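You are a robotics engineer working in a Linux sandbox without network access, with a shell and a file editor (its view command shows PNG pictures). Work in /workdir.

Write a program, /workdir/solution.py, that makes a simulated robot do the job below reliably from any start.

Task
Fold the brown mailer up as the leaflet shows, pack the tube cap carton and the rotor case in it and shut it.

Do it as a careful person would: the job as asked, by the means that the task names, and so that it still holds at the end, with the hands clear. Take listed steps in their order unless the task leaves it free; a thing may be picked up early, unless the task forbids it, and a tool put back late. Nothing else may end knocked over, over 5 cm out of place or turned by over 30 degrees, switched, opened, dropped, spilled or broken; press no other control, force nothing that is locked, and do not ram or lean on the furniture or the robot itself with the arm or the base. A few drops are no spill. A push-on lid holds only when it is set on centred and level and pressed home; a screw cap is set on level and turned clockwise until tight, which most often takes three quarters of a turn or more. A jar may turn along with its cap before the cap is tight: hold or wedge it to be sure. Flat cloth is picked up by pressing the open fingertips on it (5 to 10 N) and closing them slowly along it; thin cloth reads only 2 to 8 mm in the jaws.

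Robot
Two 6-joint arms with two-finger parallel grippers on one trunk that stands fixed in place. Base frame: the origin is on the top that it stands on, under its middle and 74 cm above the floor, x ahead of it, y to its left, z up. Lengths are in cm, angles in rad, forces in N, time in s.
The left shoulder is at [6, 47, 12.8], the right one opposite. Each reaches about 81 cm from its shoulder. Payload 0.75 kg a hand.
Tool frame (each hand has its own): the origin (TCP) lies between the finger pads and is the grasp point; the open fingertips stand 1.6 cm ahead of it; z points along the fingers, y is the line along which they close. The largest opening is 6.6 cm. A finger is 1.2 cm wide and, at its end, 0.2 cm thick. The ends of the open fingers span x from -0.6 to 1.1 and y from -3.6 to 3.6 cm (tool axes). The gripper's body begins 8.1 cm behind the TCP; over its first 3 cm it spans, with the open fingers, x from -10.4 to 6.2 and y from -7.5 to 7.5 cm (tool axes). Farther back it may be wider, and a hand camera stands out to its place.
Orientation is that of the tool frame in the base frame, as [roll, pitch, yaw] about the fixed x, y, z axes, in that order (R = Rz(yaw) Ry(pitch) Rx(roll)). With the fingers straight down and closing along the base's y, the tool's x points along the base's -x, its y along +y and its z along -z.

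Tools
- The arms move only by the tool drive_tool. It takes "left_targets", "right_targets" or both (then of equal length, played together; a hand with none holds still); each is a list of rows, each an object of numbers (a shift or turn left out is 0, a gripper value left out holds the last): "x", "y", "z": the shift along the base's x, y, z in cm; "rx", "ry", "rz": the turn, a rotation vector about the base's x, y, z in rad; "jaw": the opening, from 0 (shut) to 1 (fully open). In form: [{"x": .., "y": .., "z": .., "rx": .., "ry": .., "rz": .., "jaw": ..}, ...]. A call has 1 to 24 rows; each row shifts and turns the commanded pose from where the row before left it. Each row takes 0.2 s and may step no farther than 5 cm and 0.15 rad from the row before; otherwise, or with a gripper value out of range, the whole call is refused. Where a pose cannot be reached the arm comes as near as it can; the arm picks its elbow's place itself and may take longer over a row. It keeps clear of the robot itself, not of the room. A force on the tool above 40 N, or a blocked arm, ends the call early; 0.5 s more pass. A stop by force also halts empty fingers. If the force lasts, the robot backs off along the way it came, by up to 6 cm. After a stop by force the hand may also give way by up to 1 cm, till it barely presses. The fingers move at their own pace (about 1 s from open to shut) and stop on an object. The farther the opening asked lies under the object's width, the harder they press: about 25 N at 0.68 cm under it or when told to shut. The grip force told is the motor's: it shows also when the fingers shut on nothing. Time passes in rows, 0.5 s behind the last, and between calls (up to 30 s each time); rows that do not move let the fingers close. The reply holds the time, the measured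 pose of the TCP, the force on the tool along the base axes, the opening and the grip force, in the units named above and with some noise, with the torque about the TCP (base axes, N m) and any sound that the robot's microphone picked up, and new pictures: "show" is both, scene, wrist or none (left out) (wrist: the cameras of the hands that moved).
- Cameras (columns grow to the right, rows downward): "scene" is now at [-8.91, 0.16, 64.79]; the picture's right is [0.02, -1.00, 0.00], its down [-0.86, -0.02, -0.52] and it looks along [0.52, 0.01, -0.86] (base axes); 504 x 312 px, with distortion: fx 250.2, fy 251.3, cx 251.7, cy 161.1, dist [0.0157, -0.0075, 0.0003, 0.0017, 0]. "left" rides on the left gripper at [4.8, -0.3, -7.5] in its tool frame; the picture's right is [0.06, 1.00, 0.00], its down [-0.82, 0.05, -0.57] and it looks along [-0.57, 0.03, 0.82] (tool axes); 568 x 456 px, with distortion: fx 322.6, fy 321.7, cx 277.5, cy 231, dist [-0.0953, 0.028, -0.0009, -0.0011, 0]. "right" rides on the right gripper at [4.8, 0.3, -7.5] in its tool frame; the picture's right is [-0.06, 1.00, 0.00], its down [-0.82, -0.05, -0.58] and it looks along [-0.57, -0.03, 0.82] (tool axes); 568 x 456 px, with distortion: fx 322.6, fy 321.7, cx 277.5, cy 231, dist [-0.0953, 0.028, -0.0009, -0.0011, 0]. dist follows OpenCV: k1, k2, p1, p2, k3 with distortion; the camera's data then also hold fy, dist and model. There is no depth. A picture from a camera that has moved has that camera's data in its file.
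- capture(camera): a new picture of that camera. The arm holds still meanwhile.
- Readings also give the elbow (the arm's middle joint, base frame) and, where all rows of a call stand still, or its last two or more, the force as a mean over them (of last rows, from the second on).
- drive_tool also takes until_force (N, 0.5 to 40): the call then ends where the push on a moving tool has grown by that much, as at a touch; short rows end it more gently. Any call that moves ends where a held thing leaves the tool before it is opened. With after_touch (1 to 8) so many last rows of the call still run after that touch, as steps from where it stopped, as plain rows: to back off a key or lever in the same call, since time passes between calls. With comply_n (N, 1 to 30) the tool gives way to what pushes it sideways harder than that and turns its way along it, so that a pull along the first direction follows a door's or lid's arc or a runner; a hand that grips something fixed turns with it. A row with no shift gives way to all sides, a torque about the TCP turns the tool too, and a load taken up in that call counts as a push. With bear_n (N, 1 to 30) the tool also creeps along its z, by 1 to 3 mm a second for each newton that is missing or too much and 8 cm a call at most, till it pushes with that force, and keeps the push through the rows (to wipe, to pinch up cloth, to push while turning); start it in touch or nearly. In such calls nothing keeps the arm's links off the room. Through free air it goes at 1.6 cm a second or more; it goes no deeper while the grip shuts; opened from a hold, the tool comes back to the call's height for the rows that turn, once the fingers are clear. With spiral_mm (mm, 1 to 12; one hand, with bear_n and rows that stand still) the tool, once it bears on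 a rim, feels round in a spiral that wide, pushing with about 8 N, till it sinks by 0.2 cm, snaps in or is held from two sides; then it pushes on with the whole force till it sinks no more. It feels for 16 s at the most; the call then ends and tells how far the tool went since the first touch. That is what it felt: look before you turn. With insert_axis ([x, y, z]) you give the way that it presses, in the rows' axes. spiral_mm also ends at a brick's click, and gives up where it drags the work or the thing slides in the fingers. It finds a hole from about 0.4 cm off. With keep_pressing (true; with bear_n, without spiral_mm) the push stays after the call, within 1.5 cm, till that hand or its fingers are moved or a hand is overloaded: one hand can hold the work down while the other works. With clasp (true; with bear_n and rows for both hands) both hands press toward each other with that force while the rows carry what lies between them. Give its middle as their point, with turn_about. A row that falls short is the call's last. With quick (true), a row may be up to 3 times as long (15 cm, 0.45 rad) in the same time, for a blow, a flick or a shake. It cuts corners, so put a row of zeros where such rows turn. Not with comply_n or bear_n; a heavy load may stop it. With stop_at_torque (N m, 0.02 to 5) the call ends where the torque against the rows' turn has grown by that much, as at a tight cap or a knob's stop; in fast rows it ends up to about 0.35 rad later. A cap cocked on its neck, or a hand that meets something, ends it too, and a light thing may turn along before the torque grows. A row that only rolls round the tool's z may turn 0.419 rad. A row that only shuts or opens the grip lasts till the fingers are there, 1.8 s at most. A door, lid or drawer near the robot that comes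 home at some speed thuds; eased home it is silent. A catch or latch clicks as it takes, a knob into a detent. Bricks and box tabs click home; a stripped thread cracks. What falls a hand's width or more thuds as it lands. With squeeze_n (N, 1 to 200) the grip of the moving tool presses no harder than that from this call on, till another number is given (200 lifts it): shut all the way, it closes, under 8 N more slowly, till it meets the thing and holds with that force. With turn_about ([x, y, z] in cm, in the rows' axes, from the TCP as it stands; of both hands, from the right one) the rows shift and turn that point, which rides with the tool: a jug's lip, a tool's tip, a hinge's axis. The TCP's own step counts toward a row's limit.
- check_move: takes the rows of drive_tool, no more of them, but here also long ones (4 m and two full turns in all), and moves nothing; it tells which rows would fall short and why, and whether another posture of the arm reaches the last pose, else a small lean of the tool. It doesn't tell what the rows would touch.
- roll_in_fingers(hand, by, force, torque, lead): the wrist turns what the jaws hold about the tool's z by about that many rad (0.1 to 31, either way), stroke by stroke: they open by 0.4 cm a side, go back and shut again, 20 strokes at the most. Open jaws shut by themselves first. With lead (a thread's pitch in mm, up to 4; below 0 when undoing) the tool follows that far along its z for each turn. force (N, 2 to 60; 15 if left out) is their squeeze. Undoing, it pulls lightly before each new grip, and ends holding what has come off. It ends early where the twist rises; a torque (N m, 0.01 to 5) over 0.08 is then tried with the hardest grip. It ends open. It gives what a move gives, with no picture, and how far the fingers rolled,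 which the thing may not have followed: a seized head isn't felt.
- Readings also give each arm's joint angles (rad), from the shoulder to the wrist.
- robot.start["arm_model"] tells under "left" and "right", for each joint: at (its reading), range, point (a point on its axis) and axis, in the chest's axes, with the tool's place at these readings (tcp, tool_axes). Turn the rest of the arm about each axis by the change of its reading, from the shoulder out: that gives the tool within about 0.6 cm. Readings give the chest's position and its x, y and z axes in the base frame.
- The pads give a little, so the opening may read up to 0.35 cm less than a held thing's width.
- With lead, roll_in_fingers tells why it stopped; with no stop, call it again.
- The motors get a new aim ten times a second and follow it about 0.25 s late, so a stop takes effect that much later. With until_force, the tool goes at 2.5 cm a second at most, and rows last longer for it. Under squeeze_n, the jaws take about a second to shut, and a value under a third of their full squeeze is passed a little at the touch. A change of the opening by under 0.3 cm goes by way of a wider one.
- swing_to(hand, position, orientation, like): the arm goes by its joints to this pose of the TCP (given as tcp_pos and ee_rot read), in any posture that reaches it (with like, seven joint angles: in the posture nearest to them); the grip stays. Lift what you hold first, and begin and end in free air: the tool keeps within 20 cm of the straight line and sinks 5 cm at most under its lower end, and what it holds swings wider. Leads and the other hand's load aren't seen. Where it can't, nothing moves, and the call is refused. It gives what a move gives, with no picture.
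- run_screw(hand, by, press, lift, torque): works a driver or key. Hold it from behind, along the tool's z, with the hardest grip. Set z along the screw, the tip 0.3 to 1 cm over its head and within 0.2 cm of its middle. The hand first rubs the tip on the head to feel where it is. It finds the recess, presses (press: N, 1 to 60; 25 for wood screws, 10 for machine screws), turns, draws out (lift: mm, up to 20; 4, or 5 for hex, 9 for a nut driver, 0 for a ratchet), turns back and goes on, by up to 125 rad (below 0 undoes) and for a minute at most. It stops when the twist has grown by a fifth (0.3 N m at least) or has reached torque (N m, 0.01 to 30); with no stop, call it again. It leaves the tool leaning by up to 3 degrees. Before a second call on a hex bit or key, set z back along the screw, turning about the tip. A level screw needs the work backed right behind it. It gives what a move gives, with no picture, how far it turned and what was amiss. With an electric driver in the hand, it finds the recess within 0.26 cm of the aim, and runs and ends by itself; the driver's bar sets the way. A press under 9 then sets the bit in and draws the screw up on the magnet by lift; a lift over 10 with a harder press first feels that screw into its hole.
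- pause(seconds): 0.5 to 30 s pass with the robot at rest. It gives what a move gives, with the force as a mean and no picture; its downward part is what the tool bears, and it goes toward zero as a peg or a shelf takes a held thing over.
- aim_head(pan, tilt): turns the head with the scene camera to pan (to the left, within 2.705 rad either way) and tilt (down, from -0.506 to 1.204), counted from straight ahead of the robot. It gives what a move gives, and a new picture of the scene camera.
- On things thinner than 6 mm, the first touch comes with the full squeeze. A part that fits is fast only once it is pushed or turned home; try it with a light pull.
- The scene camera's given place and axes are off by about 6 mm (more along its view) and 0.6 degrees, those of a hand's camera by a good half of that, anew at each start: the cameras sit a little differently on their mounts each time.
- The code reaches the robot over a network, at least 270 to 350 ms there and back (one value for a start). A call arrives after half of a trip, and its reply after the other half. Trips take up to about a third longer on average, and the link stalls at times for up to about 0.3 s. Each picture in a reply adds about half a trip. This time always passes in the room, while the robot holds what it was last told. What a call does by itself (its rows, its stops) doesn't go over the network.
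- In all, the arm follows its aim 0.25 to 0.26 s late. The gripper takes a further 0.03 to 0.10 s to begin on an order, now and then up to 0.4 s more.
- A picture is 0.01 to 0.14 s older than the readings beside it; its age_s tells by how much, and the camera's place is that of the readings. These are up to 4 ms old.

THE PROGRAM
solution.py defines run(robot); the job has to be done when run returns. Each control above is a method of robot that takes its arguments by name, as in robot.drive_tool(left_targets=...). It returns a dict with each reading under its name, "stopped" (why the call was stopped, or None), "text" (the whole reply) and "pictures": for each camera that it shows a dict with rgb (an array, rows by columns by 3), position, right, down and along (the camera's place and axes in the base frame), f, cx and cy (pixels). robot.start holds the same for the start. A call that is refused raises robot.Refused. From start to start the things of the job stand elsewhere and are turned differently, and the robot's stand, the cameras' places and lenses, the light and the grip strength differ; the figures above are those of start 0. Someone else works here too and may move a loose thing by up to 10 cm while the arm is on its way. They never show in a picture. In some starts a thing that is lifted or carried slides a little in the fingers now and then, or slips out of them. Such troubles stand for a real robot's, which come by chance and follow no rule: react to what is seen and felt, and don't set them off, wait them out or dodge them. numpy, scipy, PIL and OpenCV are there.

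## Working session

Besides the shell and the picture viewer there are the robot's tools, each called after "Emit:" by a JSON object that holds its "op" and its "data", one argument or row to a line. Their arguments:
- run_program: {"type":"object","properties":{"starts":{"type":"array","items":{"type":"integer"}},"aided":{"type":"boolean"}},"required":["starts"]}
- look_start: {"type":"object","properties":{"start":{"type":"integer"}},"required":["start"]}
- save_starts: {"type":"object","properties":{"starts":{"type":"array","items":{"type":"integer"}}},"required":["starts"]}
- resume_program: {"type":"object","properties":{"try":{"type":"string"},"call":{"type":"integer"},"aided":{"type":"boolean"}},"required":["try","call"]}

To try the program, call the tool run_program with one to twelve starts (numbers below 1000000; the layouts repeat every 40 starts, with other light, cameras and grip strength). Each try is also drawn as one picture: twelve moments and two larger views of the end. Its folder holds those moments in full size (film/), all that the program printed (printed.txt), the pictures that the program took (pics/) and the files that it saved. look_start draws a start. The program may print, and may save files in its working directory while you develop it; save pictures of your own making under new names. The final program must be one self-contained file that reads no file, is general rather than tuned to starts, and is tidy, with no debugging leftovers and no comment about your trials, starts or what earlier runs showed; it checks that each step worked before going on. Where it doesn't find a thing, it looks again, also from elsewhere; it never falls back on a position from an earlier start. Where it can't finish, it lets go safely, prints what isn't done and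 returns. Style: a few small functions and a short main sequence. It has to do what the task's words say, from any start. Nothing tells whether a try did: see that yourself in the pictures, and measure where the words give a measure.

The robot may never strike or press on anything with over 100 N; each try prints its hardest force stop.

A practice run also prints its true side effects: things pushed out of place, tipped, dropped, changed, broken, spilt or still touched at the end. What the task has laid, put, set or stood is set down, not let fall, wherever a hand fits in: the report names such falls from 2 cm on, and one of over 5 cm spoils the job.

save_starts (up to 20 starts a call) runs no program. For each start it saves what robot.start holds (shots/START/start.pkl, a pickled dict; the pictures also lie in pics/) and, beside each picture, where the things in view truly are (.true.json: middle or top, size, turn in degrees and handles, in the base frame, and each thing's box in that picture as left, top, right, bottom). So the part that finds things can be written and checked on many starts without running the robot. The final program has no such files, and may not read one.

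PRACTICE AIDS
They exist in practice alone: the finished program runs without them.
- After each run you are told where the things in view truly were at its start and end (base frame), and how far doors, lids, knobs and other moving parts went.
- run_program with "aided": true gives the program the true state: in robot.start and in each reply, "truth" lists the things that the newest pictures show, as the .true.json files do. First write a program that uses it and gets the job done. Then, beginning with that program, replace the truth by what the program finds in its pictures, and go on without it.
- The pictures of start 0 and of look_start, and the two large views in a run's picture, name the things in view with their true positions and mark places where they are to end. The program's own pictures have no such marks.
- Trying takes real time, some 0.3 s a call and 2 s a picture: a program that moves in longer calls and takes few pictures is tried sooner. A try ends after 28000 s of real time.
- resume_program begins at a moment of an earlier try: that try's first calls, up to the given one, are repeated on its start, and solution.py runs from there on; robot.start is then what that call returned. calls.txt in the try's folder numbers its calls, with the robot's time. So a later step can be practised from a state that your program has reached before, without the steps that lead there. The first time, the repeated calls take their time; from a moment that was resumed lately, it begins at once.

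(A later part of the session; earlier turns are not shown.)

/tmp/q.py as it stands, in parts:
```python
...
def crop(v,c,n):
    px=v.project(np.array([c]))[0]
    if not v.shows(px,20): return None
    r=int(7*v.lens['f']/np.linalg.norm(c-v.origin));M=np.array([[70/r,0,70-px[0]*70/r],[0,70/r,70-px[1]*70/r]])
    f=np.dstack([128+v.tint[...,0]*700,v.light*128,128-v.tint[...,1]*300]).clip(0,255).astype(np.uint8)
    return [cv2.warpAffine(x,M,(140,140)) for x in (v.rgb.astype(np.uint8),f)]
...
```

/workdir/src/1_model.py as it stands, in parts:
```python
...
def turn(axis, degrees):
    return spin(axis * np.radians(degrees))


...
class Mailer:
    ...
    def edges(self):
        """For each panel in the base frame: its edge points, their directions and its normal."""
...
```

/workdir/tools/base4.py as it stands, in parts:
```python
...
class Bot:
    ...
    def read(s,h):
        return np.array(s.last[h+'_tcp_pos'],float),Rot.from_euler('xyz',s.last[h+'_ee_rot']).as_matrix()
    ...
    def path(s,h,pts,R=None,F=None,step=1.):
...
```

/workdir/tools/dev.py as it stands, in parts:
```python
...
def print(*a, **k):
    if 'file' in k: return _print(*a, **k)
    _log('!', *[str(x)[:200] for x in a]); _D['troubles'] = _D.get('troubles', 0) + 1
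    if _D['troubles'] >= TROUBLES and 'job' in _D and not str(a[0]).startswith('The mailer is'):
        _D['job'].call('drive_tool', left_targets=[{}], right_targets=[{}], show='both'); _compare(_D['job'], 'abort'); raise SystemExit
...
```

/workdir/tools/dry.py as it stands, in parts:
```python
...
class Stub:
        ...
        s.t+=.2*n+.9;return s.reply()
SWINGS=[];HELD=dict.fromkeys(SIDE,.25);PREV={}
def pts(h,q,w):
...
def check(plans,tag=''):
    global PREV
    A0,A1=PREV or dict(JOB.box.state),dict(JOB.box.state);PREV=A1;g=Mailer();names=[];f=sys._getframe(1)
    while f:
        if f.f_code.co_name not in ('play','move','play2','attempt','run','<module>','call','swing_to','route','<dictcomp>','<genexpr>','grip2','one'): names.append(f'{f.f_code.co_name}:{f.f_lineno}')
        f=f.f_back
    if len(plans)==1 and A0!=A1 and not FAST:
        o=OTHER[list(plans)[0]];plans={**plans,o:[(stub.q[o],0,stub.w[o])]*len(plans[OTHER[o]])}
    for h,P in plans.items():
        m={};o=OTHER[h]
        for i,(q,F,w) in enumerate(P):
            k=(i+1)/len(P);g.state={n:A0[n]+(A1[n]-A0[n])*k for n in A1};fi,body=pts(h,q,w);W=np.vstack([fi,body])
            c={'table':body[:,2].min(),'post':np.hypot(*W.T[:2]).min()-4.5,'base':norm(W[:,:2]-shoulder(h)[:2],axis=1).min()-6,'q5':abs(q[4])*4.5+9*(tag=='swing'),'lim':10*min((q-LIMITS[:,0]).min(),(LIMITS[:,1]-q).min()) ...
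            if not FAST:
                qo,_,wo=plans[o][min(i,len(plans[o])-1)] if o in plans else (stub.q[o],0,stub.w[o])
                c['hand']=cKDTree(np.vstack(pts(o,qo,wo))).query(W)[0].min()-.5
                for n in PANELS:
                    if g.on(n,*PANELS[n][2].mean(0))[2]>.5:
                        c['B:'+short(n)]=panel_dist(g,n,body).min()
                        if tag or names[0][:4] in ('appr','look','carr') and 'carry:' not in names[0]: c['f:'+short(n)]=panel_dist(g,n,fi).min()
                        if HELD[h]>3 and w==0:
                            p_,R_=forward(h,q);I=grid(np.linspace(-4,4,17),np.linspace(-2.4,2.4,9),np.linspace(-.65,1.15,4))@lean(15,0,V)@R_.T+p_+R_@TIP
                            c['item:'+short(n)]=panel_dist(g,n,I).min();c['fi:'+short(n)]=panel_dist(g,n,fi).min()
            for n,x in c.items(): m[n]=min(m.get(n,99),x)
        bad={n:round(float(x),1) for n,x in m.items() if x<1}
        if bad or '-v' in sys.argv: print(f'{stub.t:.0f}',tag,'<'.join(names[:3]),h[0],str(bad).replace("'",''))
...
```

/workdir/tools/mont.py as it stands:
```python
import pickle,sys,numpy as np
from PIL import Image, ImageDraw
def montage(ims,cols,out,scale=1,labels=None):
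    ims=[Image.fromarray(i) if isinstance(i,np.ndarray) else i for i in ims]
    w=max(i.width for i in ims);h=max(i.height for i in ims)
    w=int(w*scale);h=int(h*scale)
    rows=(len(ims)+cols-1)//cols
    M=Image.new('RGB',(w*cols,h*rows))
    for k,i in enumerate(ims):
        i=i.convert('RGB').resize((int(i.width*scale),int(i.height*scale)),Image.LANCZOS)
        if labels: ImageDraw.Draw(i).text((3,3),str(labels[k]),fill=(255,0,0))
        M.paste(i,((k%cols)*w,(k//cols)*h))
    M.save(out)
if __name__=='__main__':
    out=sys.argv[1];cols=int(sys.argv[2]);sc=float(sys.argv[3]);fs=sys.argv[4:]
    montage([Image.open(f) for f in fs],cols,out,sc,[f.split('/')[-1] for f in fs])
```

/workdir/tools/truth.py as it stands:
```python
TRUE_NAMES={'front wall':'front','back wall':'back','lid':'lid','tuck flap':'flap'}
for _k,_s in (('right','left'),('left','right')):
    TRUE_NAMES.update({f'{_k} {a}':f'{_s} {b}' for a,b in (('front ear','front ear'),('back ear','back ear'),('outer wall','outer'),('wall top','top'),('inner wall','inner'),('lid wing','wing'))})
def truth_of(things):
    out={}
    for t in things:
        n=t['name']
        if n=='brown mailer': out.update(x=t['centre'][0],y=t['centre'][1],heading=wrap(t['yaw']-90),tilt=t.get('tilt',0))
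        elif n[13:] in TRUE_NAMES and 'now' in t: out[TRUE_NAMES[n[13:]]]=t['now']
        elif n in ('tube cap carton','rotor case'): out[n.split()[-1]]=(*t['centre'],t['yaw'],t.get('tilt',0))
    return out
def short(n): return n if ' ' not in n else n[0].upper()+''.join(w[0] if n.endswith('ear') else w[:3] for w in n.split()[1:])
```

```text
truly, at the start (base frame, cm): brown mailer middle [13.2, -3.3, 0.2], turned -97.0 degrees; tube cap carton middle [31.1, -34.8, 0.9], turned -127.0 degrees; brown mailer inside top [13.6, -3.3, 0.3], turned -97.0 degrees; rotor case middle [15.2, 27.9, 0.9], turned -37.0 degrees; brown mailer left lid wing middle [30.2, 4.0, 0.2], turned to 0.0 degrees (shut 90.0, open 0.0); mailer leaflet middle [51.1, 1.3, 13.3], turned -92.0 degrees; brown mailer left back ear middle [22.3, 5.9, 0.2], turned to 0.0 degrees (shut 90.0, open 0.0); brown mailer lid middle [29.1, -5.3, 0.2], turned to -0.0 degrees (shut 90.0, open 0.0); brown mailer tuck flap middle [36.6, -6.2, 0.2], turned to -0.0 degrees (shut 90.0, open 0.0); brown mailer left wall top middle [14.9, 11.2, 0.2], turned to -0.0 degrees (shut 90.0, open 0.0); brown mailer left inner wall middle [15.3, 14.4, 0.2], turned to -0.0 degrees (shut 90.0, open 0.0); brown mailer back wall middle [21.2, -4.3, 0.2], turned to -0.0 degrees (shut 90.0, open 0.0); brown mailer left outer wall middle [14.5, 7.9, 0.2], turned to -0.0 degrees (shut 90.0, open 0.0); brown mailer right lid wing middle [28.0, -14.5, 0.2], turned to 0.0 degrees (shut 90.0, open 0.0); brown mailer right back ear middle [19.8, -14.4, 0.2], turned to 0.0 degrees (shut 90.0, open 0.0); brown mailer left front ear middle [6.5, 7.8, 0.2], turned to -0.0 degrees (shut 90.0, open 0.0)
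truly, at the end (base frame, cm): brown mailer left wall top middle [25.1, -8.4, 6.1], turned to 86.8 degrees (shut 90.0, open 0.0); brown mailer right wall top middle [25.3, 7.7, 6.0], turned to 95.0 degrees (shut 90.0, open 0.0); brown mailer left outer wall middle [25.1, -8.7, 3.1], turned to 89.5 degrees (shut 90.0, open 0.0); brown mailer left lid wing middle [25.0, -7.5, 3.7], turned to 91.2 degrees (shut 90.0, open 0.0); brown mailer left inner wall middle [25.1, -8.0, 3.2], turned to 92.5 degrees (shut 90.0, open 0.0); brown mailer right outer wall middle [25.3, 8.0, 3.1], turned to 89.5 degrees (shut 90.0, open 0.0); brown mailer right lid wing middle [25.1, 6.8, 3.7], turned to 90.8 degrees (shut 90.0, open 0.0); brown mailer right inner wall middle [25.3, 7.3, 3.1], turned to 84.3 degrees (shut 90.0, open 0.0); brown mailer lid middle [25.1, -0.3, 5.8], turned to 91.5 degrees (shut 90.0, open 0.0); brown mailer front wall middle [30.4, -0.4, 3.1], turned to 89.2 degrees (shut 90.0, open 0.0); brown mailer tuck flap middle [30.1, -0.4, 3.0], turned to 88.0 degrees (shut 90.0, open 0.0); brown mailer back wall middle [20.1, -0.3, 3.1], turned to 91.1 degrees (shut 90.0, open 0.0); mailer leaflet middle [51.6, 1.5, 13.3], turned -91.0 degrees
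truly, parts that move: brown mailer left lid wing turns from 90 (shut) to 0 (open) degrees: 0 at the start, -0.7 to 172 on the way, 91.2 at the end; brown mailer left back ear turns from 90 (shut) to 0 (open) degrees: 0 at the start, -5.3 to 144.2 on the way, 89.4 at the end; brown mailer lid turns from 90 (shut) to 0 (open) degrees: -0 at the start, -31 to 91.6 on the way, 91.5 at the end; brown mailer tuck flap turns from 90 (shut) to 0 (open) degrees: -0 at the start, -0.4 to 112.5 on the way, 88 at the end; brown mailer left wall top turns from 90 (shut) to 0 (open) degrees: -0 at the start, -3.2 to 93.9 on the way, 86.8 at the end; brown mailer left inner wall turns from 90 (shut) to 0 (open) degrees: -0 at the start, -0 to 102.8 on the way, 92.5 at the end; brown mailer back wall turns from 90 (shut) to 0 (open) degrees: -0 at the start, -0.1 to 92.2 on the way, 91.1 at the end; brown mailer left outer wall turns from 90 (shut) to 0 (open) degrees: -0 at the start, -2.1 to 90.5 on the way, 89.5 at the end
The mailer is folded, packed and shut.

start 143: the program ran to its end; ended at 1056 s after 348 calls; force stops 0; side effects: none; picture: runs/092_start143/film.png
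truly, at the start (base frame, cm): brown mailer middle [14.8, -7.1, 0.2], turned -86.0 degrees; tube cap carton middle [22.7, -36.1, 0.9], turned -113.0 degrees; brown mailer inside top [15.2, -7.1, 0.3], turned -86.0 degrees; rotor case middle [12.6, 24.0, 0.9], turned -139.0 degrees; brown mailer left lid wing middle [30.1, 3.4, 0.2], turned to 0.0 degrees (shut 90.0, open 0.0); brown mailer lid middle [30.8, -5.9, 0.2], turned to -0.0 degrees (shut 90.0, open 0.0); brown mailer left back ear middle [22.0, 3.7, 0.2], turned to 0.0 degrees (shut 90.0, open 0.0); brown mailer back wall middle [22.9, -6.5, 0.2], turned to -0.0 degrees (shut 90.0, open 0.0); brown mailer tuck flap middle [38.3, -5.4, 0.2], turned to -0.0 degrees (shut 90.0, open 0.0); brown mailer left outer wall middle [13.9, 4.2, 0.2], turned to -0.0 degrees (shut 90.0, open 0.0); brown mailer right lid wing middle [31.5, -15.3, 0.2], turned to 0.0 degrees (shut 90.0, open 0.0); mailer leaflet middle [50.9, -8.7, 13.3], turned -92.0 degrees; brown mailer left wall top middle [13.7, 7.5, 0.2], turned to -0.0 degrees (shut 90.0, open 0.0); brown mailer right back ear middle [23.4, -16.7, 0.2], turned to 0.0 degrees (shut 90.0, open 0.0); brown mailer left inner wall middle [13.5, 10.6, 0.2], turned to -0.0 degrees (shut 90.0, open 0.0); brown mailer right outer wall middle [15.6, -18.4, 0.2], turned to -0.0 degrees (shut 90.0, open 0.0)
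truly, at the end (base frame, cm): brown mailer left wall top middle [25.9, -7.9, 6.1], turned to 83.9 degrees (shut 90.0, open 0.0); brown mailer right wall top middle [25.1, 8.1, 6.0], turned to 95.0 degrees (shut 90.0, open 0.0); brown mailer left outer wall middle [25.9, -8.2, 3.1], turned to 89.6 degrees (shut 90.0, open 0.0); brown mailer left lid wing middle [25.7, -7.1, 3.7], turned to 89.4 degrees (shut 90.0, open 0.0); brown mailer left inner wall middle [25.8, -7.5, 3.3], turned to 95.4 degrees (shut 90.0, open 0.0); brown mailer right outer wall middle [25.1, 8.4, 3.1], turned to 89.5 degrees (shut 90.0, open 0.0); brown mailer right lid wing middle [25.0, 7.3, 3.7], turned to 90.9 degrees (shut 90.0, open 0.0); brown mailer right inner wall middle [25.1, 7.7, 3.1], turned to 84.3 degrees (shut 90.0, open 0.0); brown mailer lid middle [25.4, 0.1, 5.8], turned to 91.4 degrees (shut 90.0, open 0.0); mailer leaflet middle [50.9, -8.7, 13.3], turned -92.0 degrees; brown mailer front wall middle [30.7, 0.4, 3.1], turned to 89.1 degrees (shut 90.0, open 0.0); brown mailer tuck flap middle [30.4, 0.3, 3.0], turned to 88.2 degrees (shut 90.0, open 0.0); brown mailer back wall middle [20.4, -0.1, 3.1], turned to 91.2 degrees (shut 90.0, open 0.0)
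truly, parts that move: brown mailer left lid wing turns from 90 (shut) to 0 (open) degrees: 0 at the start, -0.3 to 169.2 on the way, 89.4 at the end; brown mailer lid turns from 90 (shut) to 0 (open) degrees: -0 at the start, -29.3 to 91.4 on the way, 91.4 at the end; brown mailer left back ear turns from 90 (shut) to 0 (open) degrees: 0 at the start, -4.7 to 144.1 on the way, 89.5 at the end; brown mailer back wall turns from 90 (shut) to 0 (open) degrees: -0 at the start, -0.1 to 91.2 on the way, 91.2 at the end; brown mailer tuck flap turns from 90 (shut) to 0 (open) degrees: -0 at the start, -0 to 113.7 on the way, 88.2 at the end; brown mailer left outer wall turns from 90 (shut) to 0 (open) degrees: -0 at the start, -1.1 to 90.4 on the way, 89.6 at the end; brown mailer right lid wing turns from 90 (shut) to 0 (open) degrees: 0 at the start, -0.3 to 169.5 on the way, 90.9 at the end; brown mailer left wall top turns from 90 (shut) to 0 (open) degrees: -0 at the start, -1.9 to 98.6 on the way, 83.9 at the end
The mailer is folded, packed and shut.

start 150: the program ran to its end; ended at 1114 s after 361 calls; force stops 0; side effects: none; picture: runs/092_start150/film.png
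truly, at the start (base frame, cm): brown mailer middle [14.4, 0.8, 0.2], turned -116.0 degrees; tube cap carton middle [19.4, -28.1, 0.9], turned 31.0 degrees; brown mailer inside top [14.8, 0.6, 0.3], turned -116.0 degrees; rotor case middle [14.6, 29.4, 0.9], turned 96.0 degrees; mailer leaflet middle [47.9, 9.6, 13.3], turned -81.0 degrees; brown mailer right lid wing middle [24.7, -14.7, 0.2], turned to 0.0 degrees (shut 90.0, open 0.0); brown mailer lid middle [28.8, -6.3, 0.2], turned to -0.0 degrees (shut 90.0, open 0.0); brown mailer left inner wall middle [22.2, 16.7, 0.2], turned to -0.0 degrees (shut 90.0, open 0.0); brown mailer left back ear middle [26.0, 6.5, 0.2], turned to 0.0 degrees (shut 90.0, open 0.0); brown mailer left wall top middle [20.8, 13.9, 0.2], turned to -0.0 degrees (shut 90.0, open 0.0); brown mailer back wall middle [21.7, -2.8, 0.2], turned to -0.0 degrees (shut 90.0, open 0.0); brown mailer right back ear middle [17.1, -11.9, 0.2], turned to 0.0 degrees (shut 90.0, open 0.0); brown mailer tuck flap middle [35.6, -9.6, 0.2], turned to -0.0 degrees (shut 90.0, open 0.0); brown mailer left lid wing middle [32.9, 2.1, 0.2], turned to 0.0 degrees (shut 90.0, open 0.0); brown mailer left outer wall middle [19.3, 10.9, 0.2], turned to -0.0 degrees (shut 90.0, open 0.0); brown mailer right outer wall middle [9.4, -9.4, 0.2], turned to -0.0 degrees (shut 90.0, open 0.0)
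truly, at the end (base frame, cm): brown mailer left wall top middle [25.3, -8.1, 6.1], turned to 89.2 degrees (shut 90.0, open 0.0); brown mailer right wall top middle [24.6, 7.9, 6.0], turned to 94.9 degrees (shut 90.0, open 0.0); brown mailer left outer wall middle [25.3, -8.4, 3.1], turned to 89.5 degrees (shut 90.0, open 0.0); brown mailer right outer wall middle [24.6, 8.3, 3.1], turned to 89.6 degrees (shut 90.0, open 0.0); brown mailer left lid wing middle [25.1, -7.2, 3.7], turned to 91.6 degrees (shut 90.0, open 0.0); brown mailer left inner wall middle [25.3, -7.7, 3.2], turned to 90.1 degrees (shut 90.0, open 0.0); brown mailer right lid wing middle [24.6, 7.1, 3.7], turned to 89.4 degrees (shut 90.0, open 0.0); brown mailer right inner wall middle [24.6, 7.6, 3.1], turned to 84.4 degrees (shut 90.0, open 0.0); mailer leaflet middle [50.2, 10.6, 13.3], turned -83.0 degrees; brown mailer lid middle [24.9, -0.1, 5.8], turned to 91.4 degrees (shut 90.0, open 0.0); brown mailer front wall middle [30.1, 0.1, 3.1], turned to 89.2 degrees (shut 90.0, open 0.0); brown mailer tuck flap middle [29.8, 0.1, 3.0], turned to 88.2 degrees (shut 90.0, open 0.0); brown mailer back wall middle [19.9, -0.3, 3.1], turned to 91.2 degrees (shut 90.0, open 0.0)
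truly, parts that move: brown mailer right lid wing turns from 90 (shut) to 0 (open) degrees: 0 at the start, -1.8 to 170.6 on the way, 89.4 at the end; brown mailer lid turns from 90 (shut) to 0 (open) degrees: -0 at the start, -32 to 91.4 on the way, 91.4 at the end; brown mailer left inner wall turns from 90 (shut) to 0 (open) degrees: -0 at the start, -0 to 107.5 on the way, 90.1 at the end; brown mailer left back ear turns from 90 (shut) to 0 (open) degrees: 0 at the start, -5.2 to 140.5 on the way, 89.4 at the end; brown mailer left wall top turns from 90 (shut) to 0 (open) degrees: -0 at the start, -0.5 to 101.5 on the way, 89.2 at the end; brown mailer back wall turns from 90 (shut) to 0 (open) degrees: -0 at the start, -0.1 to 91.3 on the way, 91.2 at the end; brown mailer right back ear turns from 90 (shut) to 0 (open) degrees: 0 at the start, -5 to 139.3 on the way, 89.5 at the end; brown mailer tuck flap turns from 90 (shut) to 0 (open) degrees: -0 at the start, -0 to 123 on the way, 88.2 at the end
pack (carton): the right hand missed its grip.
The mailer is folded, packed and shut.
```

```bash
cd /workdir; python3 - <<'E'
import glob,os,sys
sys.path.insert(0,'/workdir/tools')
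from mont import montage
from PIL import Image
ims=[];labs=[]
for S in (155,156,164,126,128,130,131,132,133,135,143,150):
    d=f'/workdir/runs/092_start{S}/pics'
    sc=sorted(int(os.path.basename(f)[:3]) for f in glob.glob(d+'/*_scene.png'))
    only=[n for n in sc if n>100 and not os.path.exists(f'{d}/{n:03d}_left.png')]
    w=sorted(f for f in glob.glob(d+'/*.png') if int(os.path.basename(f)[:3])>only[-1] and 'scene' not in f)[0]
    ims+=[Image.open(w).crop((60,0,510,340)).resize((300,227)),Image.open(f'{d}/{sc[-1]:03d}_scene.png').crop((190,85,320,183)).resize((300,227),Image.LANCZOS)];labs+=[S,S]
montage(ims,6,'/tmp/m.png',1,labs)
E
```

```text
(no output)
```

View /tmp/m.png

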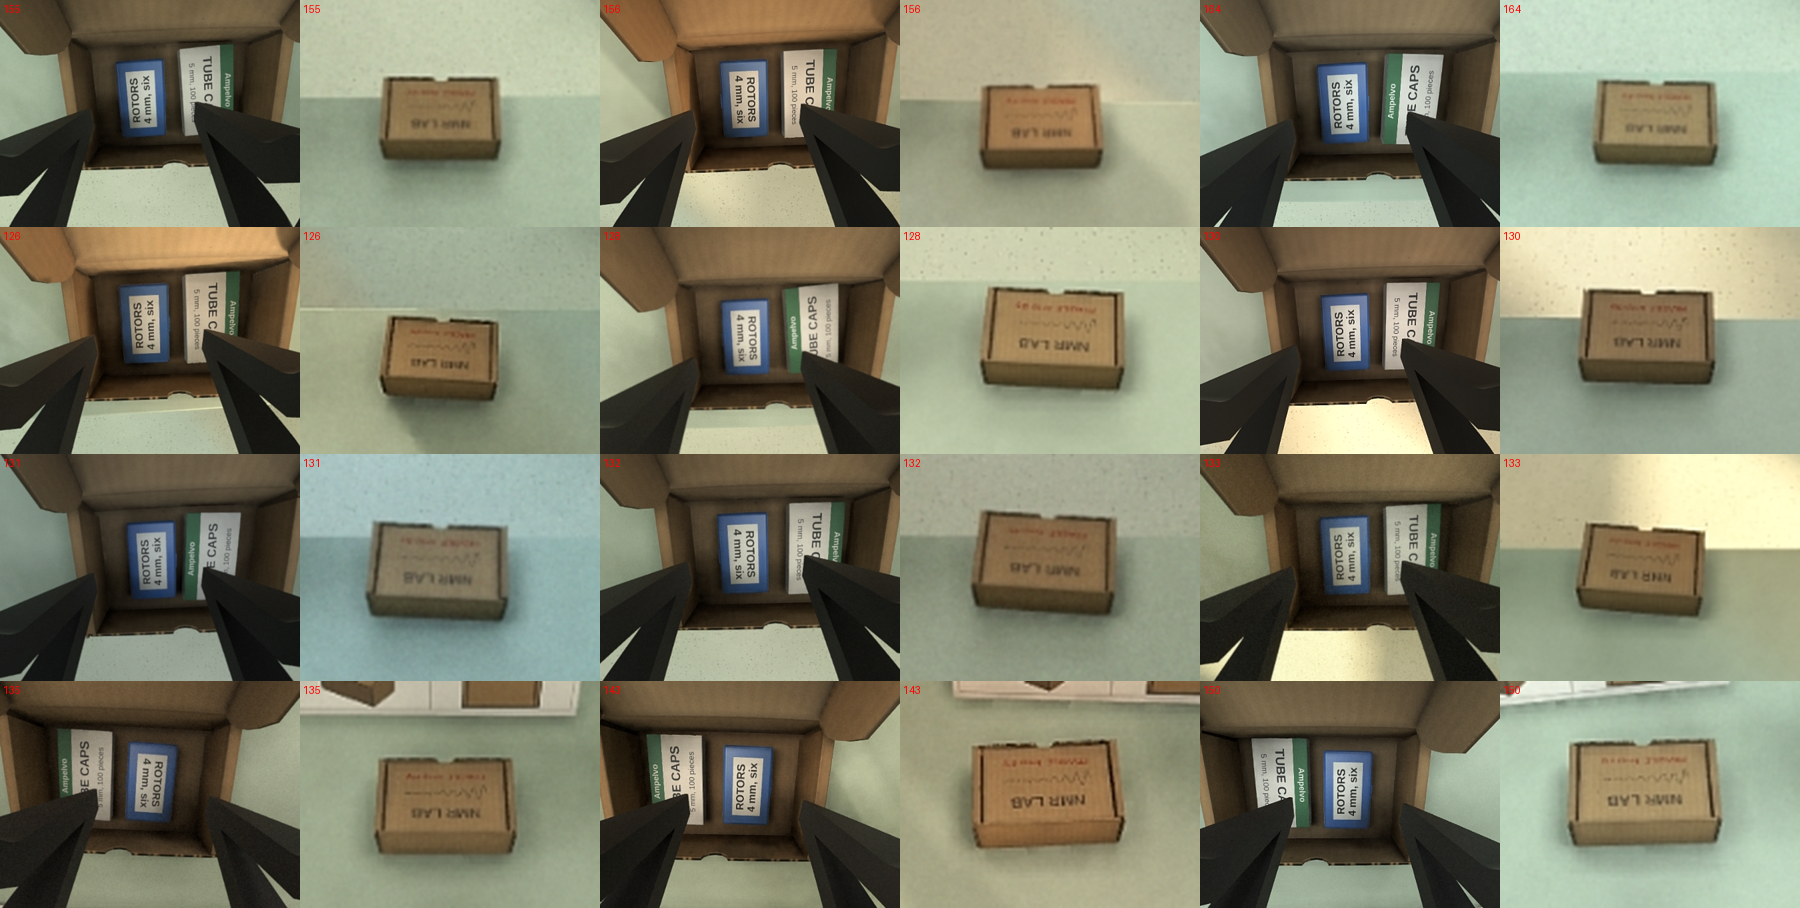

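View /workdir/runs/092_start150/film.png

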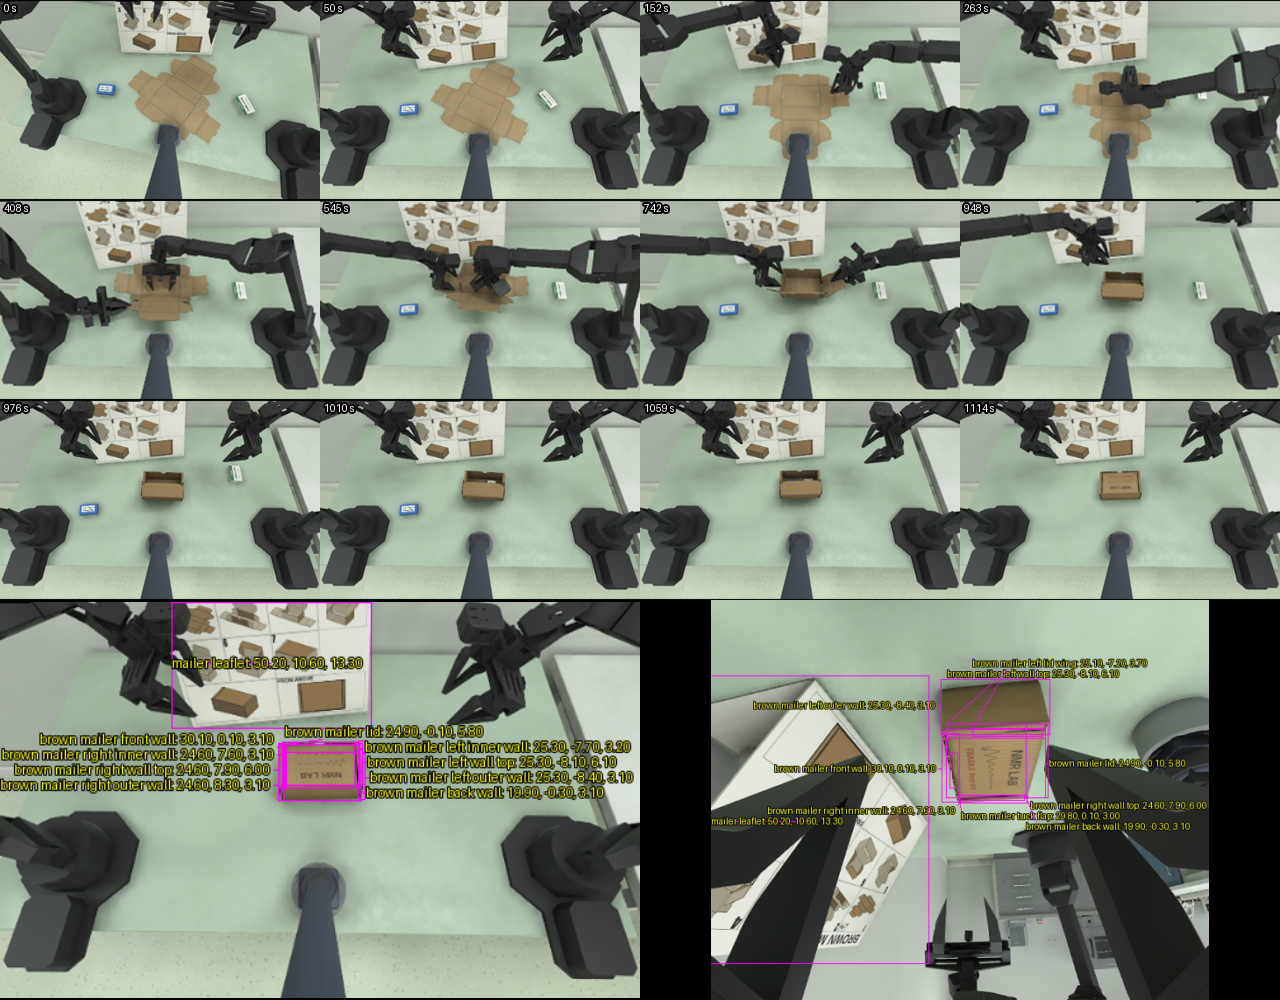

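```bash
cd /workdir && cat > /tmp/leaf.py <<'E'
import glob,os,sys,numpy as np,cv2
from PIL import Image
for d in sys.argv[1:]:
    fs=sorted(glob.glob(d+'/pics/*_scene.png'))[2:]
    g=lambda f:np.float32(Image.open(f).convert('L'))
    ref=g(fs[0]); x0,x1,y0,y1=205,290,50,100
    T=ref[y0:y1,x0:x1];last=None;out=[]
    for f in fs:
        I=g(f)[y0-20:y1+12,x0-15:x1+15];m=cv2.matchTemplate(I,T,cv2.TM_CCOEFF_NORMED);_,v,_,p=cv2.minMaxLoc(m)
        s=(p[0]-15,p[1]-20)
        if v>0.75: 
            if s!=last: out.append(f'{prev if last else ""}->{os.path.basename(f)[:3]}:{s}')
            last=s;prev=os.path.basename(f)[:3]
    print(d,*out)
E
python3 /tmp/leaf.py runs/092_start150 runs/092_start135 runs/092_start143 runs/084_start110 runs/084_start95 runs/084_start103; ls runs/092_start150/pics/*_scene.png | sed 's/.*\///;s/_scene.png//' | tr '\n' ' '; sed -n 1,24p src/6_steps.py; sed -n '/^def fold_front_wall/,/^def fold_ears/p' src/6_steps.py
```

```text
runs/092_start150 ->005:(0, 0) 109->119:(-1, -1) 168->190:(-4, -5)
runs/092_start135 ->005:(0, 0) 094->108:(0, -1) 335->342:(-1, -1) 342->347:(0, -1)
runs/092_start143 ->004:(0, 0)
runs/084_start110 ->005:(0, 0) 121->131:(-1, -4)
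runs/084_start95 ->005:(0, 0) 116->126:(-1, -2) 127->138:(-1, -3) 149->174:(-1, -2)
runs/084_start103 ->004:(0, 0) 122->132:(0, -1)
000 001 005 006 007 008 009 010 011 014 015 027 041 053 066 077 078 089 090 108 109 119 120 131 141 142 168 190 212 233 249 256 277 290 304 323 342 343 349 350 357 362 363 370 371 378 383 384 398 

# ---------------------------------------------------------------- the steps

FLAT_X, LIFTING_X, UPRIGHT_X = 22, 31.8, 25.5  # the mailer's middle before, while and after its lid is lifted
LOOKOUT = (29, 21, 19, 0, 30, 0)
CALIBRATION_POSES = [LOOKOUT, (25, 16, 16, -29, 35, 117), (18, 21, 12, -24, 29, 83), (15, 17, 12, 39, -9, 7),
                     (18, 18, 10, 22, 46, -124), (15, 15, 10, -27, 20, -88), (25, 22, 10, 19, 38, 134)]


def calibrate(job):
    """Find the mailer, and from its outline the true poses of the cameras and the hands."""
    job.call('aim_head', pan=0, tilt=1.15)
    for _ in range(3):
        if job.sight.calibrate(job.look_from(*pose) for pose in CALIBRATION_POSES):
            break
    else:
        raise Trouble('the flat mailer was not found')
    for hand, arm in job.arms.items():
        arm.offsets = job.sight.errors[CAMERA_SLOTS[hand]][:6]
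        arm.q = arm.q + arm.offsets
    job.survey()


def fold_front_wall(job, hand):
    """Card springs back, so each fold is taken well past upright, and more than once."""
    scoop(job, hand, 'front', Hinge([5.16, -3, HALF_CARD], U), 5.84, 50, 1, slant=20)
    carry(job, hand, 'front', [135, 80, 135, 80, 135, 78], -6 * Z)
    release(job, hand, 3)


def crease_wing(job, hand):
    crease(job, hand, np.array([-16.8, 12.1, 0]), V, 4.9, -1, 43)
    job.box.set(hand, wing=18)


def fold_back_wall(job, hand):
    """Lift the lid by its wing, which brings the back wall up, and bend the lid back out of the way."""
    holder, wall, lying = OTHER[hand], PANELS['back'][1], job.box['back'] < 45
    if lying:
        hold(job, holder, [-1.9, 0, 0.3], lean(22, 0, V), OPEN)
    if job.box['back'] < 15:
        scoop(job, hand, 'left wing', Hinge([-16.5, 7.2, HALF_CARD], V), 4.9, 43, 1, slant=-5, wrist=-1)
        carry(job, hand, 'left wing', [(25, 0, 22)], 3 * wall.normal(25))
    else:
        pinch(job, hand, 'left wing', (-16.5, 10), [sin(5), -cos(5), 0], 1, wrist=-1)
    if lying:
        carry(job, hand, 'left wing', [(55, 0, 8)], 3 * wall.normal(55))
        drag(job, [holder, hand], UPRIGHT_X + 1)
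        carry(job, hand, 'left wing', [(85, 0, 0), (42, 0, 0)], [3 * U, 0 * U])
        release(job, holder, distance=7, then=2 * U - 5 * V + 3 * Z)
    hold(job, holder, [1.3, -13.3, 0.3], lean(0, -42, -U), 5)
    carry(job, hand, 'left wing', [(70, 0, 0), (128, 0, 0), (135, -45, 0), (152, -70, 0), (76, -30, 0)],
          [3 * U - 3 * Z, -4 * Z, -2.5 * U - 11 * Z, -2.5 * U - 9 * Z, -Z])
    release(job, hand, 3, 4.5, then=5 * U + 4 * Z)
    release(job, holder)


def fold_ears(job, hand):
```

```bash
cd /workdir && python3 - <<'E'
import glob,os,sys
sys.path.insert(0,'/workdir/tools')
from mont import montage
from PIL import Image
d='/workdir/runs/092_start150/pics'
ims=[Image.open(f'{d}/{n}_scene.png').crop((150,40,350,190)).resize((440,330),Image.LANCZOS) for n in ('109','119','131','142','168','190')]
montage(ims,3,'/tmp/m.png',1,['109','119','131','142','168','190'])
E
sed -n '/^def fold_ears/,/^def fold_flap/p' src/6_steps.py; sed -n '/^def scoop/,$p' src/5_skills.py
```

```text
def fold_ears(job, hand):
    s = SIDE[hand]
    hold_side(job, OTHER[hand])
    for wall, way, slant in (('back', -1, 26), ('front', 1, 12)):
        ear = f'{hand} {wall} ear'
        if job.box[ear] < 65:
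            pinch(job, hand, ear, (8 * way, 11.6 * s), [-way * cos(slant), -s * sin(slant), 0], -s * way)
            carry(job, hand, ear, [146, 82, 146, 82, 146, 86])
            release(job, hand, 2.5, then=5 * Z + 5 * s * V)
    release(job, OTHER[hand])


def raise_side(job, hand):
    """Stand the side wall up, then grip it lower down to break the stiff crease along its top."""
    s, inner = SIDE[hand], f'{hand} inner'
    wall = Hinge([1.5, 8.33 * s, HALF_CARD], s * V)
    hold_side(job, OTHER[hand])
    if sum(job.box[fold] for fold in lineage(inner)) < 35:
        scoop(job, hand, inner, Hinge([2, 14.92 * s, HALF_CARD], s * V), 5.58, 50, -s)
    else:
        pinch(job, hand, inner, (2, 18.2 * s), -s * V, -s, jaw=4)
    carry(job, hand, inner, [(45, 0, 30), (90, 0, 20), (46, 0, 20)], [2 * wall.normal(45), -2 * s * V, 0 * Z])
    release(job, hand, 4.6, 4, then=0 * Z)
    angle = job.box[f'{hand} outer']
    job.move(hand, Goal(wall.at(angle, 13, 1.1), wall.hand(angle, -s)), Goal(wall.at(angle, 6.14, 1.1), stride=1))
    job.move(hand, Goal(wall.at(angle, 6.14, 0.6), jaw=2.5, stride=0.2),
             Goal(wall.at(angle, 6.14), jaw=0.3, stride=0.2), wait=0)
    job.grip(hand, most=1.0)
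    job.box.set(hand, top=0, inner=0)
    carry(job, hand, inner, [(29, 52, 0), (9, 121, 0), (45, 58, 0)], [-wall.normal(29), -2 * wall.normal(9), 0 * Z])
    release(job, hand, 4.6, 7, then=2 * Z)
    job.box.set(hand, outer=37, top=52, inner=16)
    release(job, OTHER[hand])


def ear_grip(box, side):
    """The goal that sets two fingertips on the sloping top edges of this side's ears."""
    s = SIDE[side]
    front, back = box.on(f'{side} front ear', 9.64, 12 * s), box.on(f'{side} back ear', -9.64, 12 * s)
    return Goal((front + back) / 2, lean(0, 24 * s, s * U), min(OPEN, front[0] - back[0] - 0.2))


def draw_walls_up(job, hand):
    """Pull the two ears under this hand together, which stands the front and back walls upright."""
    box, goals = job.box, []
    start = box['front'], box['back'], box[f'{hand} front ear'], box[f'{hand} back ear'], 5
    for front, back, front_ear, back_ear, force in np.linspace(start, (92, 90, 96, 96, 10), 9):
        box.set(front=front, back=back)
        box.set(hand, front_ear=front_ear, back_ear=back_ear)
        goals.append(ear_grip(box, hand)._replace(force=-force * Z))
    job.move(hand, *goals)
    box.set(hand, front_ear=80, back_ear=80)


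def straddle(box, side, outer, top, inner, radius, tilt, play):
    """The goal with one fingertip on the inner wall and the other one outside the outer wall."""
    s = SIDE[side]
    box.set(side, outer=outer, top=top, inner=inner)
    wall, axes = PANELS[f'{side} outer'][1], lean(0, tilt * s, V)
    point, across = box.on(f'{side} inner', 0, s * (14.92 + radius), -HALF_CARD), s * axes[:, 1]
    jaw = min(OPEN, (wall.at(outer, 0, -HALF_CARD) - point) @ wall.normal(outer) / (across @ wall.normal(outer)) + play)
    return Goal(point + across * jaw / 2, axes, jaw)


def between(stages, count):
    """Evenly spaced rows from each stage to the next."""
    return [row for start, end in zip(stages, stages[1:]) for row in np.linspace(start, end, count + 1)[1:]]


def roll_side(job, hand):
    """Roll the inner wall over the ears and press its tab into the slot."""
    box, s, holder = job.box, SIDE[hand], OTHER[hand]
    braced, clicks = not box.latched(holder), job.clicks
    if braced:
        grip = ear_grip(box, holder)
        job.approach(holder, grip._replace(point=grip.point + 5 * Z), folds=['front', 'back'])
        grip = ear_grip(box, holder)
        job.move(holder, grip._replace(point=grip.point + 0.8 * Z), grip._replace(force=-4 * Z, stride=0.3))
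    else:
        hold_side(job, holder)
    stages = [(box[f'{hand} outer'], box[f'{hand} top'], box[f'{hand} inner'], 3.5, 55, 2.2),
              (55, 66, 20, 3.5, 55, 2.2), (63, 66, 22, 3.6, 47, 0.4), (88, 66, 26, 4, 28, 0), (91, 80, 30, 4, 25, 0),
              (91, 85, 55, 4, 20, 0), (91, 85, 72, 4.2, 10, 0), (91, 80, 92, 4.6, 0, 0)]
    first = straddle(box, hand, *stages[0])
    job.approach(hand, first._replace(point=first.point + 2 * s * V + 4 * Z))
    job.move(hand, Goal(first.point + 1.2 * s * V), *[straddle(box, hand, *row) for row in between(stages[:4], 6)])
    if braced:
        draw_walls_up(job, holder)
    job.move(hand, *[straddle(box, hand, *row) for row in between(stages[3:], 6)])
    box.set(hand, outer=90, top=90, inner=90)
    latch(job, hand, clicks)
    release(job, holder, distance=7)


def latch(job, hand, clicks):
    """Squeeze the double wall, rock it and stroke it down till its tab clicks home, then press its top level."""
    s = SIDE[hand]
    foot, ridge = np.array([0, 8 * s, 1.5]), np.array([0, 7.9 * s, 6.2])
    rocking = [Goal(axes=lean(0, -8 * s, V), force=-8 * Z), Goal(axes=lean(0, -16 * s, V), force=-8 * Z)]
    stroking = [Goal(foot, lean(0, 0, V), 1.6), Goal(foot + 1.5 * Z), Goal(jaw=0), Goal(), Goal(),
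                Goal(foot, force=-22 * Z, stride=0.3)]
    for goals, squeeze in (([Goal(foot, lean(0, 0, V), 0, -3 * Z, 1)], FULL_SQUEEZE), (rocking[:1], FULL_SQUEEZE),
                           (rocking[1:], FULL_SQUEEZE), (stroking, 11), (rocking, FULL_SQUEEZE)):
        if job.clicks == clicks:
            job.move(hand, *goals, wait=3, squeeze_n=squeeze)
    job.move(hand, Goal(foot, lean(0, 0, V), 1.5), Goal(jaw=3), Goal(foot + 7 * Z), wait=0, squeeze_n=FULL_SQUEEZE)
    job.move(hand, Goal(jaw=0), Goal(ridge + 0.8 * Z), Goal(ridge, force=-4 * Z, stride=0.3), Goal(force=-12 * Z),
             wait=2)
    release(job, hand, distance=3)


def fold_flap(job, hand):
def scoop(job, hand, panel, hinge, length, angle, flip, slant=0, wrist=1):
    """Get one finger under a barely raised panel, with the hand at `angle`, and pinch it up to that angle."""
    axes = hinge.hand(angle, flip, slant)

    def entry(back):
        under_edge = hinge.at(job.box[panel], length, -HALF_CARD) - 0.45 * hinge.normal(angle)
        depth = min(2.3, (under_edge[2] - 0.15 - 0.2 * cos(angle)) / sin(angle) - 0.6 * abs(sin(slant)))
        jaw = depth * tan(angle - job.box[panel]) + 1.5
        point = under_edge - depth * hinge.along(angle) + jaw / 2 * hinge.normal(angle)
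        return Goal(point - back * axes[:, 2], axes, jaw), depth / cos(angle - job.box[panel])

    def squeezed(fold):
        gap = depth * sin(angle - fold)
        point = hinge.at(fold, length - depth) - gap / 2 * hinge.normal(angle)
        return Goal(point, jaw=gap + 0.3, force=-2 * Z * (fold > job.box[panel]), stride=1)

    job.approach(hand, entry(4)[0], wrist=wrist, folds=[panel])
    inside, depth = entry(0)
    job.move(hand, entry(3)[0], inside._replace(stride=1))
    job.move(hand, *map(squeezed, np.linspace(job.box[panel], angle, 6)), wait=0)
    job.box.state[panel] = angle
    job.grip(hand, force=-2 * Z)


def pinch(job, hand, panel, spot, fingers, flip, jaw=3.2, distance=7, wrist=1):
    """Take a raised panel between the jaws; `spot` and `fingers` are given on the flat blank."""
    def at(back):
        axes = job.box.place(panel)[0] @ tool(fingers, flip * Z)
        return Goal(job.box.on(panel, *spot) - back * axes[:, 2], axes, jaw)

    job.approach(hand, at(distance), wrist=wrist, folds=lineage(panel))
    job.move(hand, at(distance - 1), at(0), wait=0)
    job.grip(hand)


def carry(job, hand, panel, stages, forces=0 * Z):
    """Move the hand that grips a panel so that its innermost folds pass through these stages."""
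    box, stages = job.box, np.reshape(stages, (len(stages), -1))
    folds = lineage(panel)[-stages.shape[1]:]
    (point, axes), (rotation, shift) = job.pose(hand), box.place(panel)
    point, axes = (point - shift) @ rotation, rotation.T @ axes
    last, goals = np.r_[[box[fold] for fold in folds], job.arms[hand].force @ box.axes], []
    for stage in np.hstack([stages, np.broadcast_to(forces, (len(stages), 3))]):
        for between in np.linspace(last, stage, 2 + int(abs(stage - last)[:-3].max() / 6.2))[1:]:
            box.state.update(zip(folds, between))
            rotation, shift = box.place(panel)
            goals.append(Goal(rotation @ point + shift, rotation @ axes, force=between[-3:]))
        last = stage
    job.move(hand, *goals)
    if job.width(hand) < 0.1:
        raise Trouble(f'the {panel} slipped out of the {hand} hand')


def hold_side(job, hand):
    """Hold the mailer by this hand's side: on the flat wall, or on top of the finished one."""
    s = SIDE[hand]
    if job.box.latched(hand):
        hold(job, hand, [0, 7.9 * s, 6.2], lean(0, 35 * s, s * U), 6)
    else:
        hold(job, hand, [0, 11.5 * s, 0.3], lean(0, 30 * s, s * U), OPEN)


def pinch_front(job, hand):
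    s = SIDE[hand]
    pinch(job, hand, 'front', (9, 2.8 * s), [-cos(35), -s * sin(35), 0], -s, jaw=3)


def hold_front(job, hand):
    pinch_front(job, hand)
    carry(job, hand, 'front', [91], -8 * Z)
```

View /tmp/m.png

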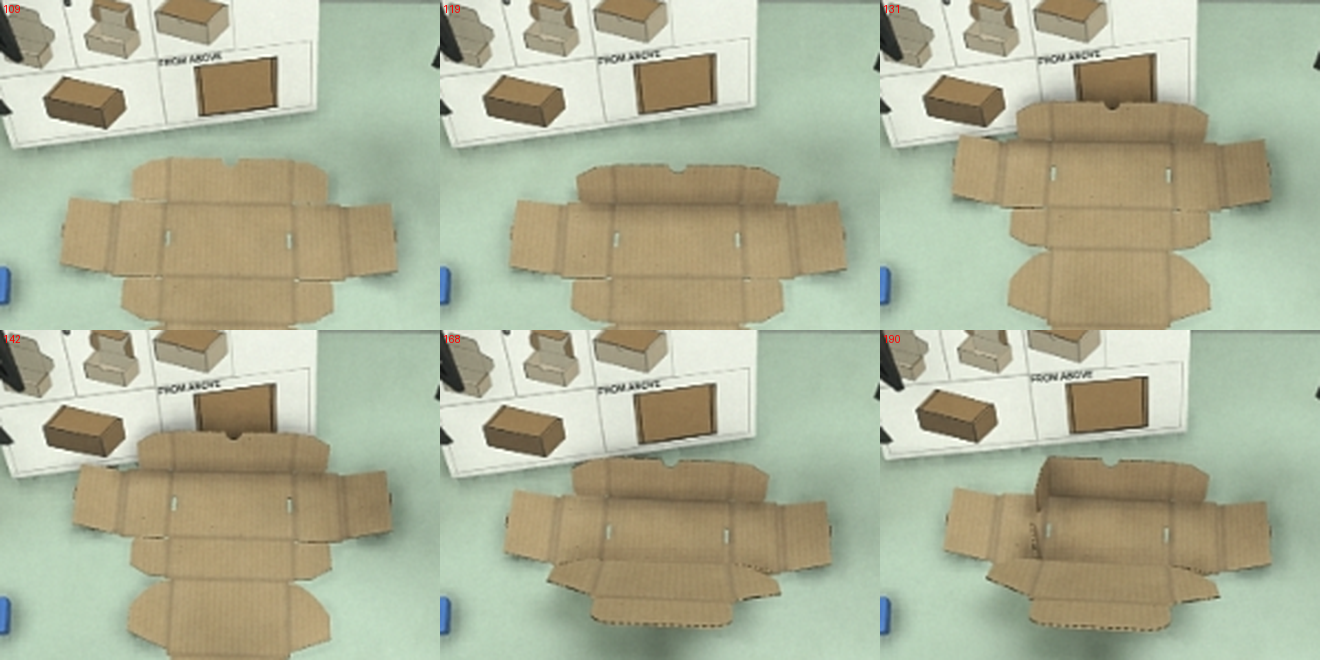

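```bash
cd /workdir && python3 - <<'E'
import json,glob
for L in (15,23,30):
    for f in glob.glob(f'shots/{L}/pics/*.true.json'):
        J=json.load(open(f));J=J if isinstance(J,list) else J.get('things',J)
        for t in J:
            if 'leaflet' in str(t.get('name','')): print(L,t);break
        else: continue
        break
E
sed -n 84,130p tools/dry.py | cut -c1-260; cat tools/lib.py | head
```

```text
15 {'name': 'mailer leaflet', 'centre': [51.1, 1.3, 13.3], 'size': [42.0, 19.3, 26.5], 'yaw': -92.0, 'tilt': 0, 'foot_top_z': [0.0, 26.5], 'box': [219, 13, 377, 133]}
23 {'name': 'mailer leaflet', 'centre': [50.9, -8.8, 13.3], 'size': [42.0, 19.3, 26.5], 'yaw': -92.0, 'tilt': 0, 'foot_top_z': [0.0, 26.5], 'box': [171, 11, 310, 118]}
30 {'name': 'mailer leaflet', 'centre': [47.9, 9.6, 13.3], 'size': [42.0, 19.3, 26.5], 'yaw': -81.0, 'tilt': 0, 'foot_top_z': [0.0, 26.5], 'box': [130, -2, 297, 101]}
    global JOB;JOB=job;init1(job,r)
Job.__init__=init2
attempt1=attempt
def attempt(job,step,subject,least):
    if '-q' not in sys.argv: print('==',step.__name__,subject,f'{stub.t:.0f}s',stub.calls)
    if len(args)>1:
        globals()['square_up']=globals()['make_room']=lambda *j:None;job.box.set(**dict(zip(('x','y','heading'),np.array([UPRIGHT_X if job.box['back']>45 else LIFTING_X if job.box['front']>61 else FLAT_X,0,0])+eval(args[1]))))
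    if '-s' in sys.argv and step is crease_front_wall: raise SystemExit
    attempt1(job,step,subject,least)
for L in (eval(f'[{args[0]}]') if args else [37]):
    start=pickle.load(open(f'/workdir/shots/{L}/start.pkl','rb'));T={}
    for c in ('left','right','scene'): T.update(truth_of(json.load(open(f'/workdir/shots/{L}/pics/000_{c}.true.json'))['things']))
    stub=Stub(start);PREV={};print('layout',L)
    try: run(stub)
    except SystemExit: pass
    if '-q' not in sys.argv: print(f'{stub.t:.0f}s',stub.calls,'calls')
import glob,pickle,json,time,sys
for f in sorted(glob.glob('/workdir/src/[0-9]*.py')): exec(compile(open(f).read(),f,'exec'))
np.set_printoptions(precision=2,suppress=True,linewidth=200)
exec(open('/workdir/tools/truth.py').read())
from PIL import Image
def overlay(view,box):
    im=view.rgb.astype(np.uint8).copy();P,px,n,pan=view.outline(box.edges())
    if len(P):
        off,seen=view.find_edges(px,n,np.full(len(P),5.))
        for p,o,s,k in zip(px,off,seen,n):
```

```bash
cd /workdir && python3 - <<'E'
p='tools/dry.py';s=open(p).read()
s=s.replace("""            if not FAST:
                qo,""","""            if LEAF:
                def leaf(X):
                    Y=(X-[*LEAF[:2],0])@turn(Z,LEAF[2]+90);d=Y[:,2]*19.3/26.5-9.65-Y[:,0]
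                    return np.where((abs(Y[:,1])<21)&(Y[:,2]<27),d,99).min()
                c['LEAF']=leaf(W)-1;c['LEAFbox']=leaf(np.vstack([e[0] for e in g.edges()]))+1
            if not FAST:
                qo,""")
s=s.replace("SWINGS=[];","LEAF=None;SWINGS=[];")
s=s.replace("    stub=Stub(start);PREV={};print('layout',L)","    LEAF={15:(51.1,1.3,-92),23:(50.9,-8.8,-92),30:(47.9,9.6,-81)}.get(L);stub=Stub(start);PREV={};print('layout',L)")
open(p,'w').write(s)
E
timeout 500 python3 tools/dry.py 30,15 -q -f 2>&1 | grep "LEAF\|layout" | cut -c1-150
```

```text
layout 30
219  approach:173<scoop:101<fold_front_wall:63 r {LEAF: -1.3}
222  scoop:103<fold_front_wall:63 r {LEAF: -1.3}
224  scoop:104<fold_front_wall:63 r {LEAF: -1.4}
259  slide:40<drag:45<square_up:43 l {LEAF: 0.6}
262  slide:40<drag:48<square_up:43 l {LEAF: 0.6}
264  release:22<square_up:45 l {LEAF: 0.6}
303  hold:13<fold_back_wall:77 r {LEAF: -1.6}
326  slide:40<drag:45<fold_back_wall:85 r {LEAF: -0.8}
510  scoop:103<raise_side:113 l {LEAF: -0.1}
512  scoop:104<raise_side:113 l {LEAF: -0.2}
layout 15
198  approach:173<scoop:101<fold_front_wall:63 r {LEAF: -0.8}
201  scoop:103<fold_front_wall:63 r {LEAF: -0.7}
203  scoop:104<fold_front_wall:63 r {LEAF: -0.6}
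282  hold:13<fold_back_wall:77 r {LEAF: 0.4}
```

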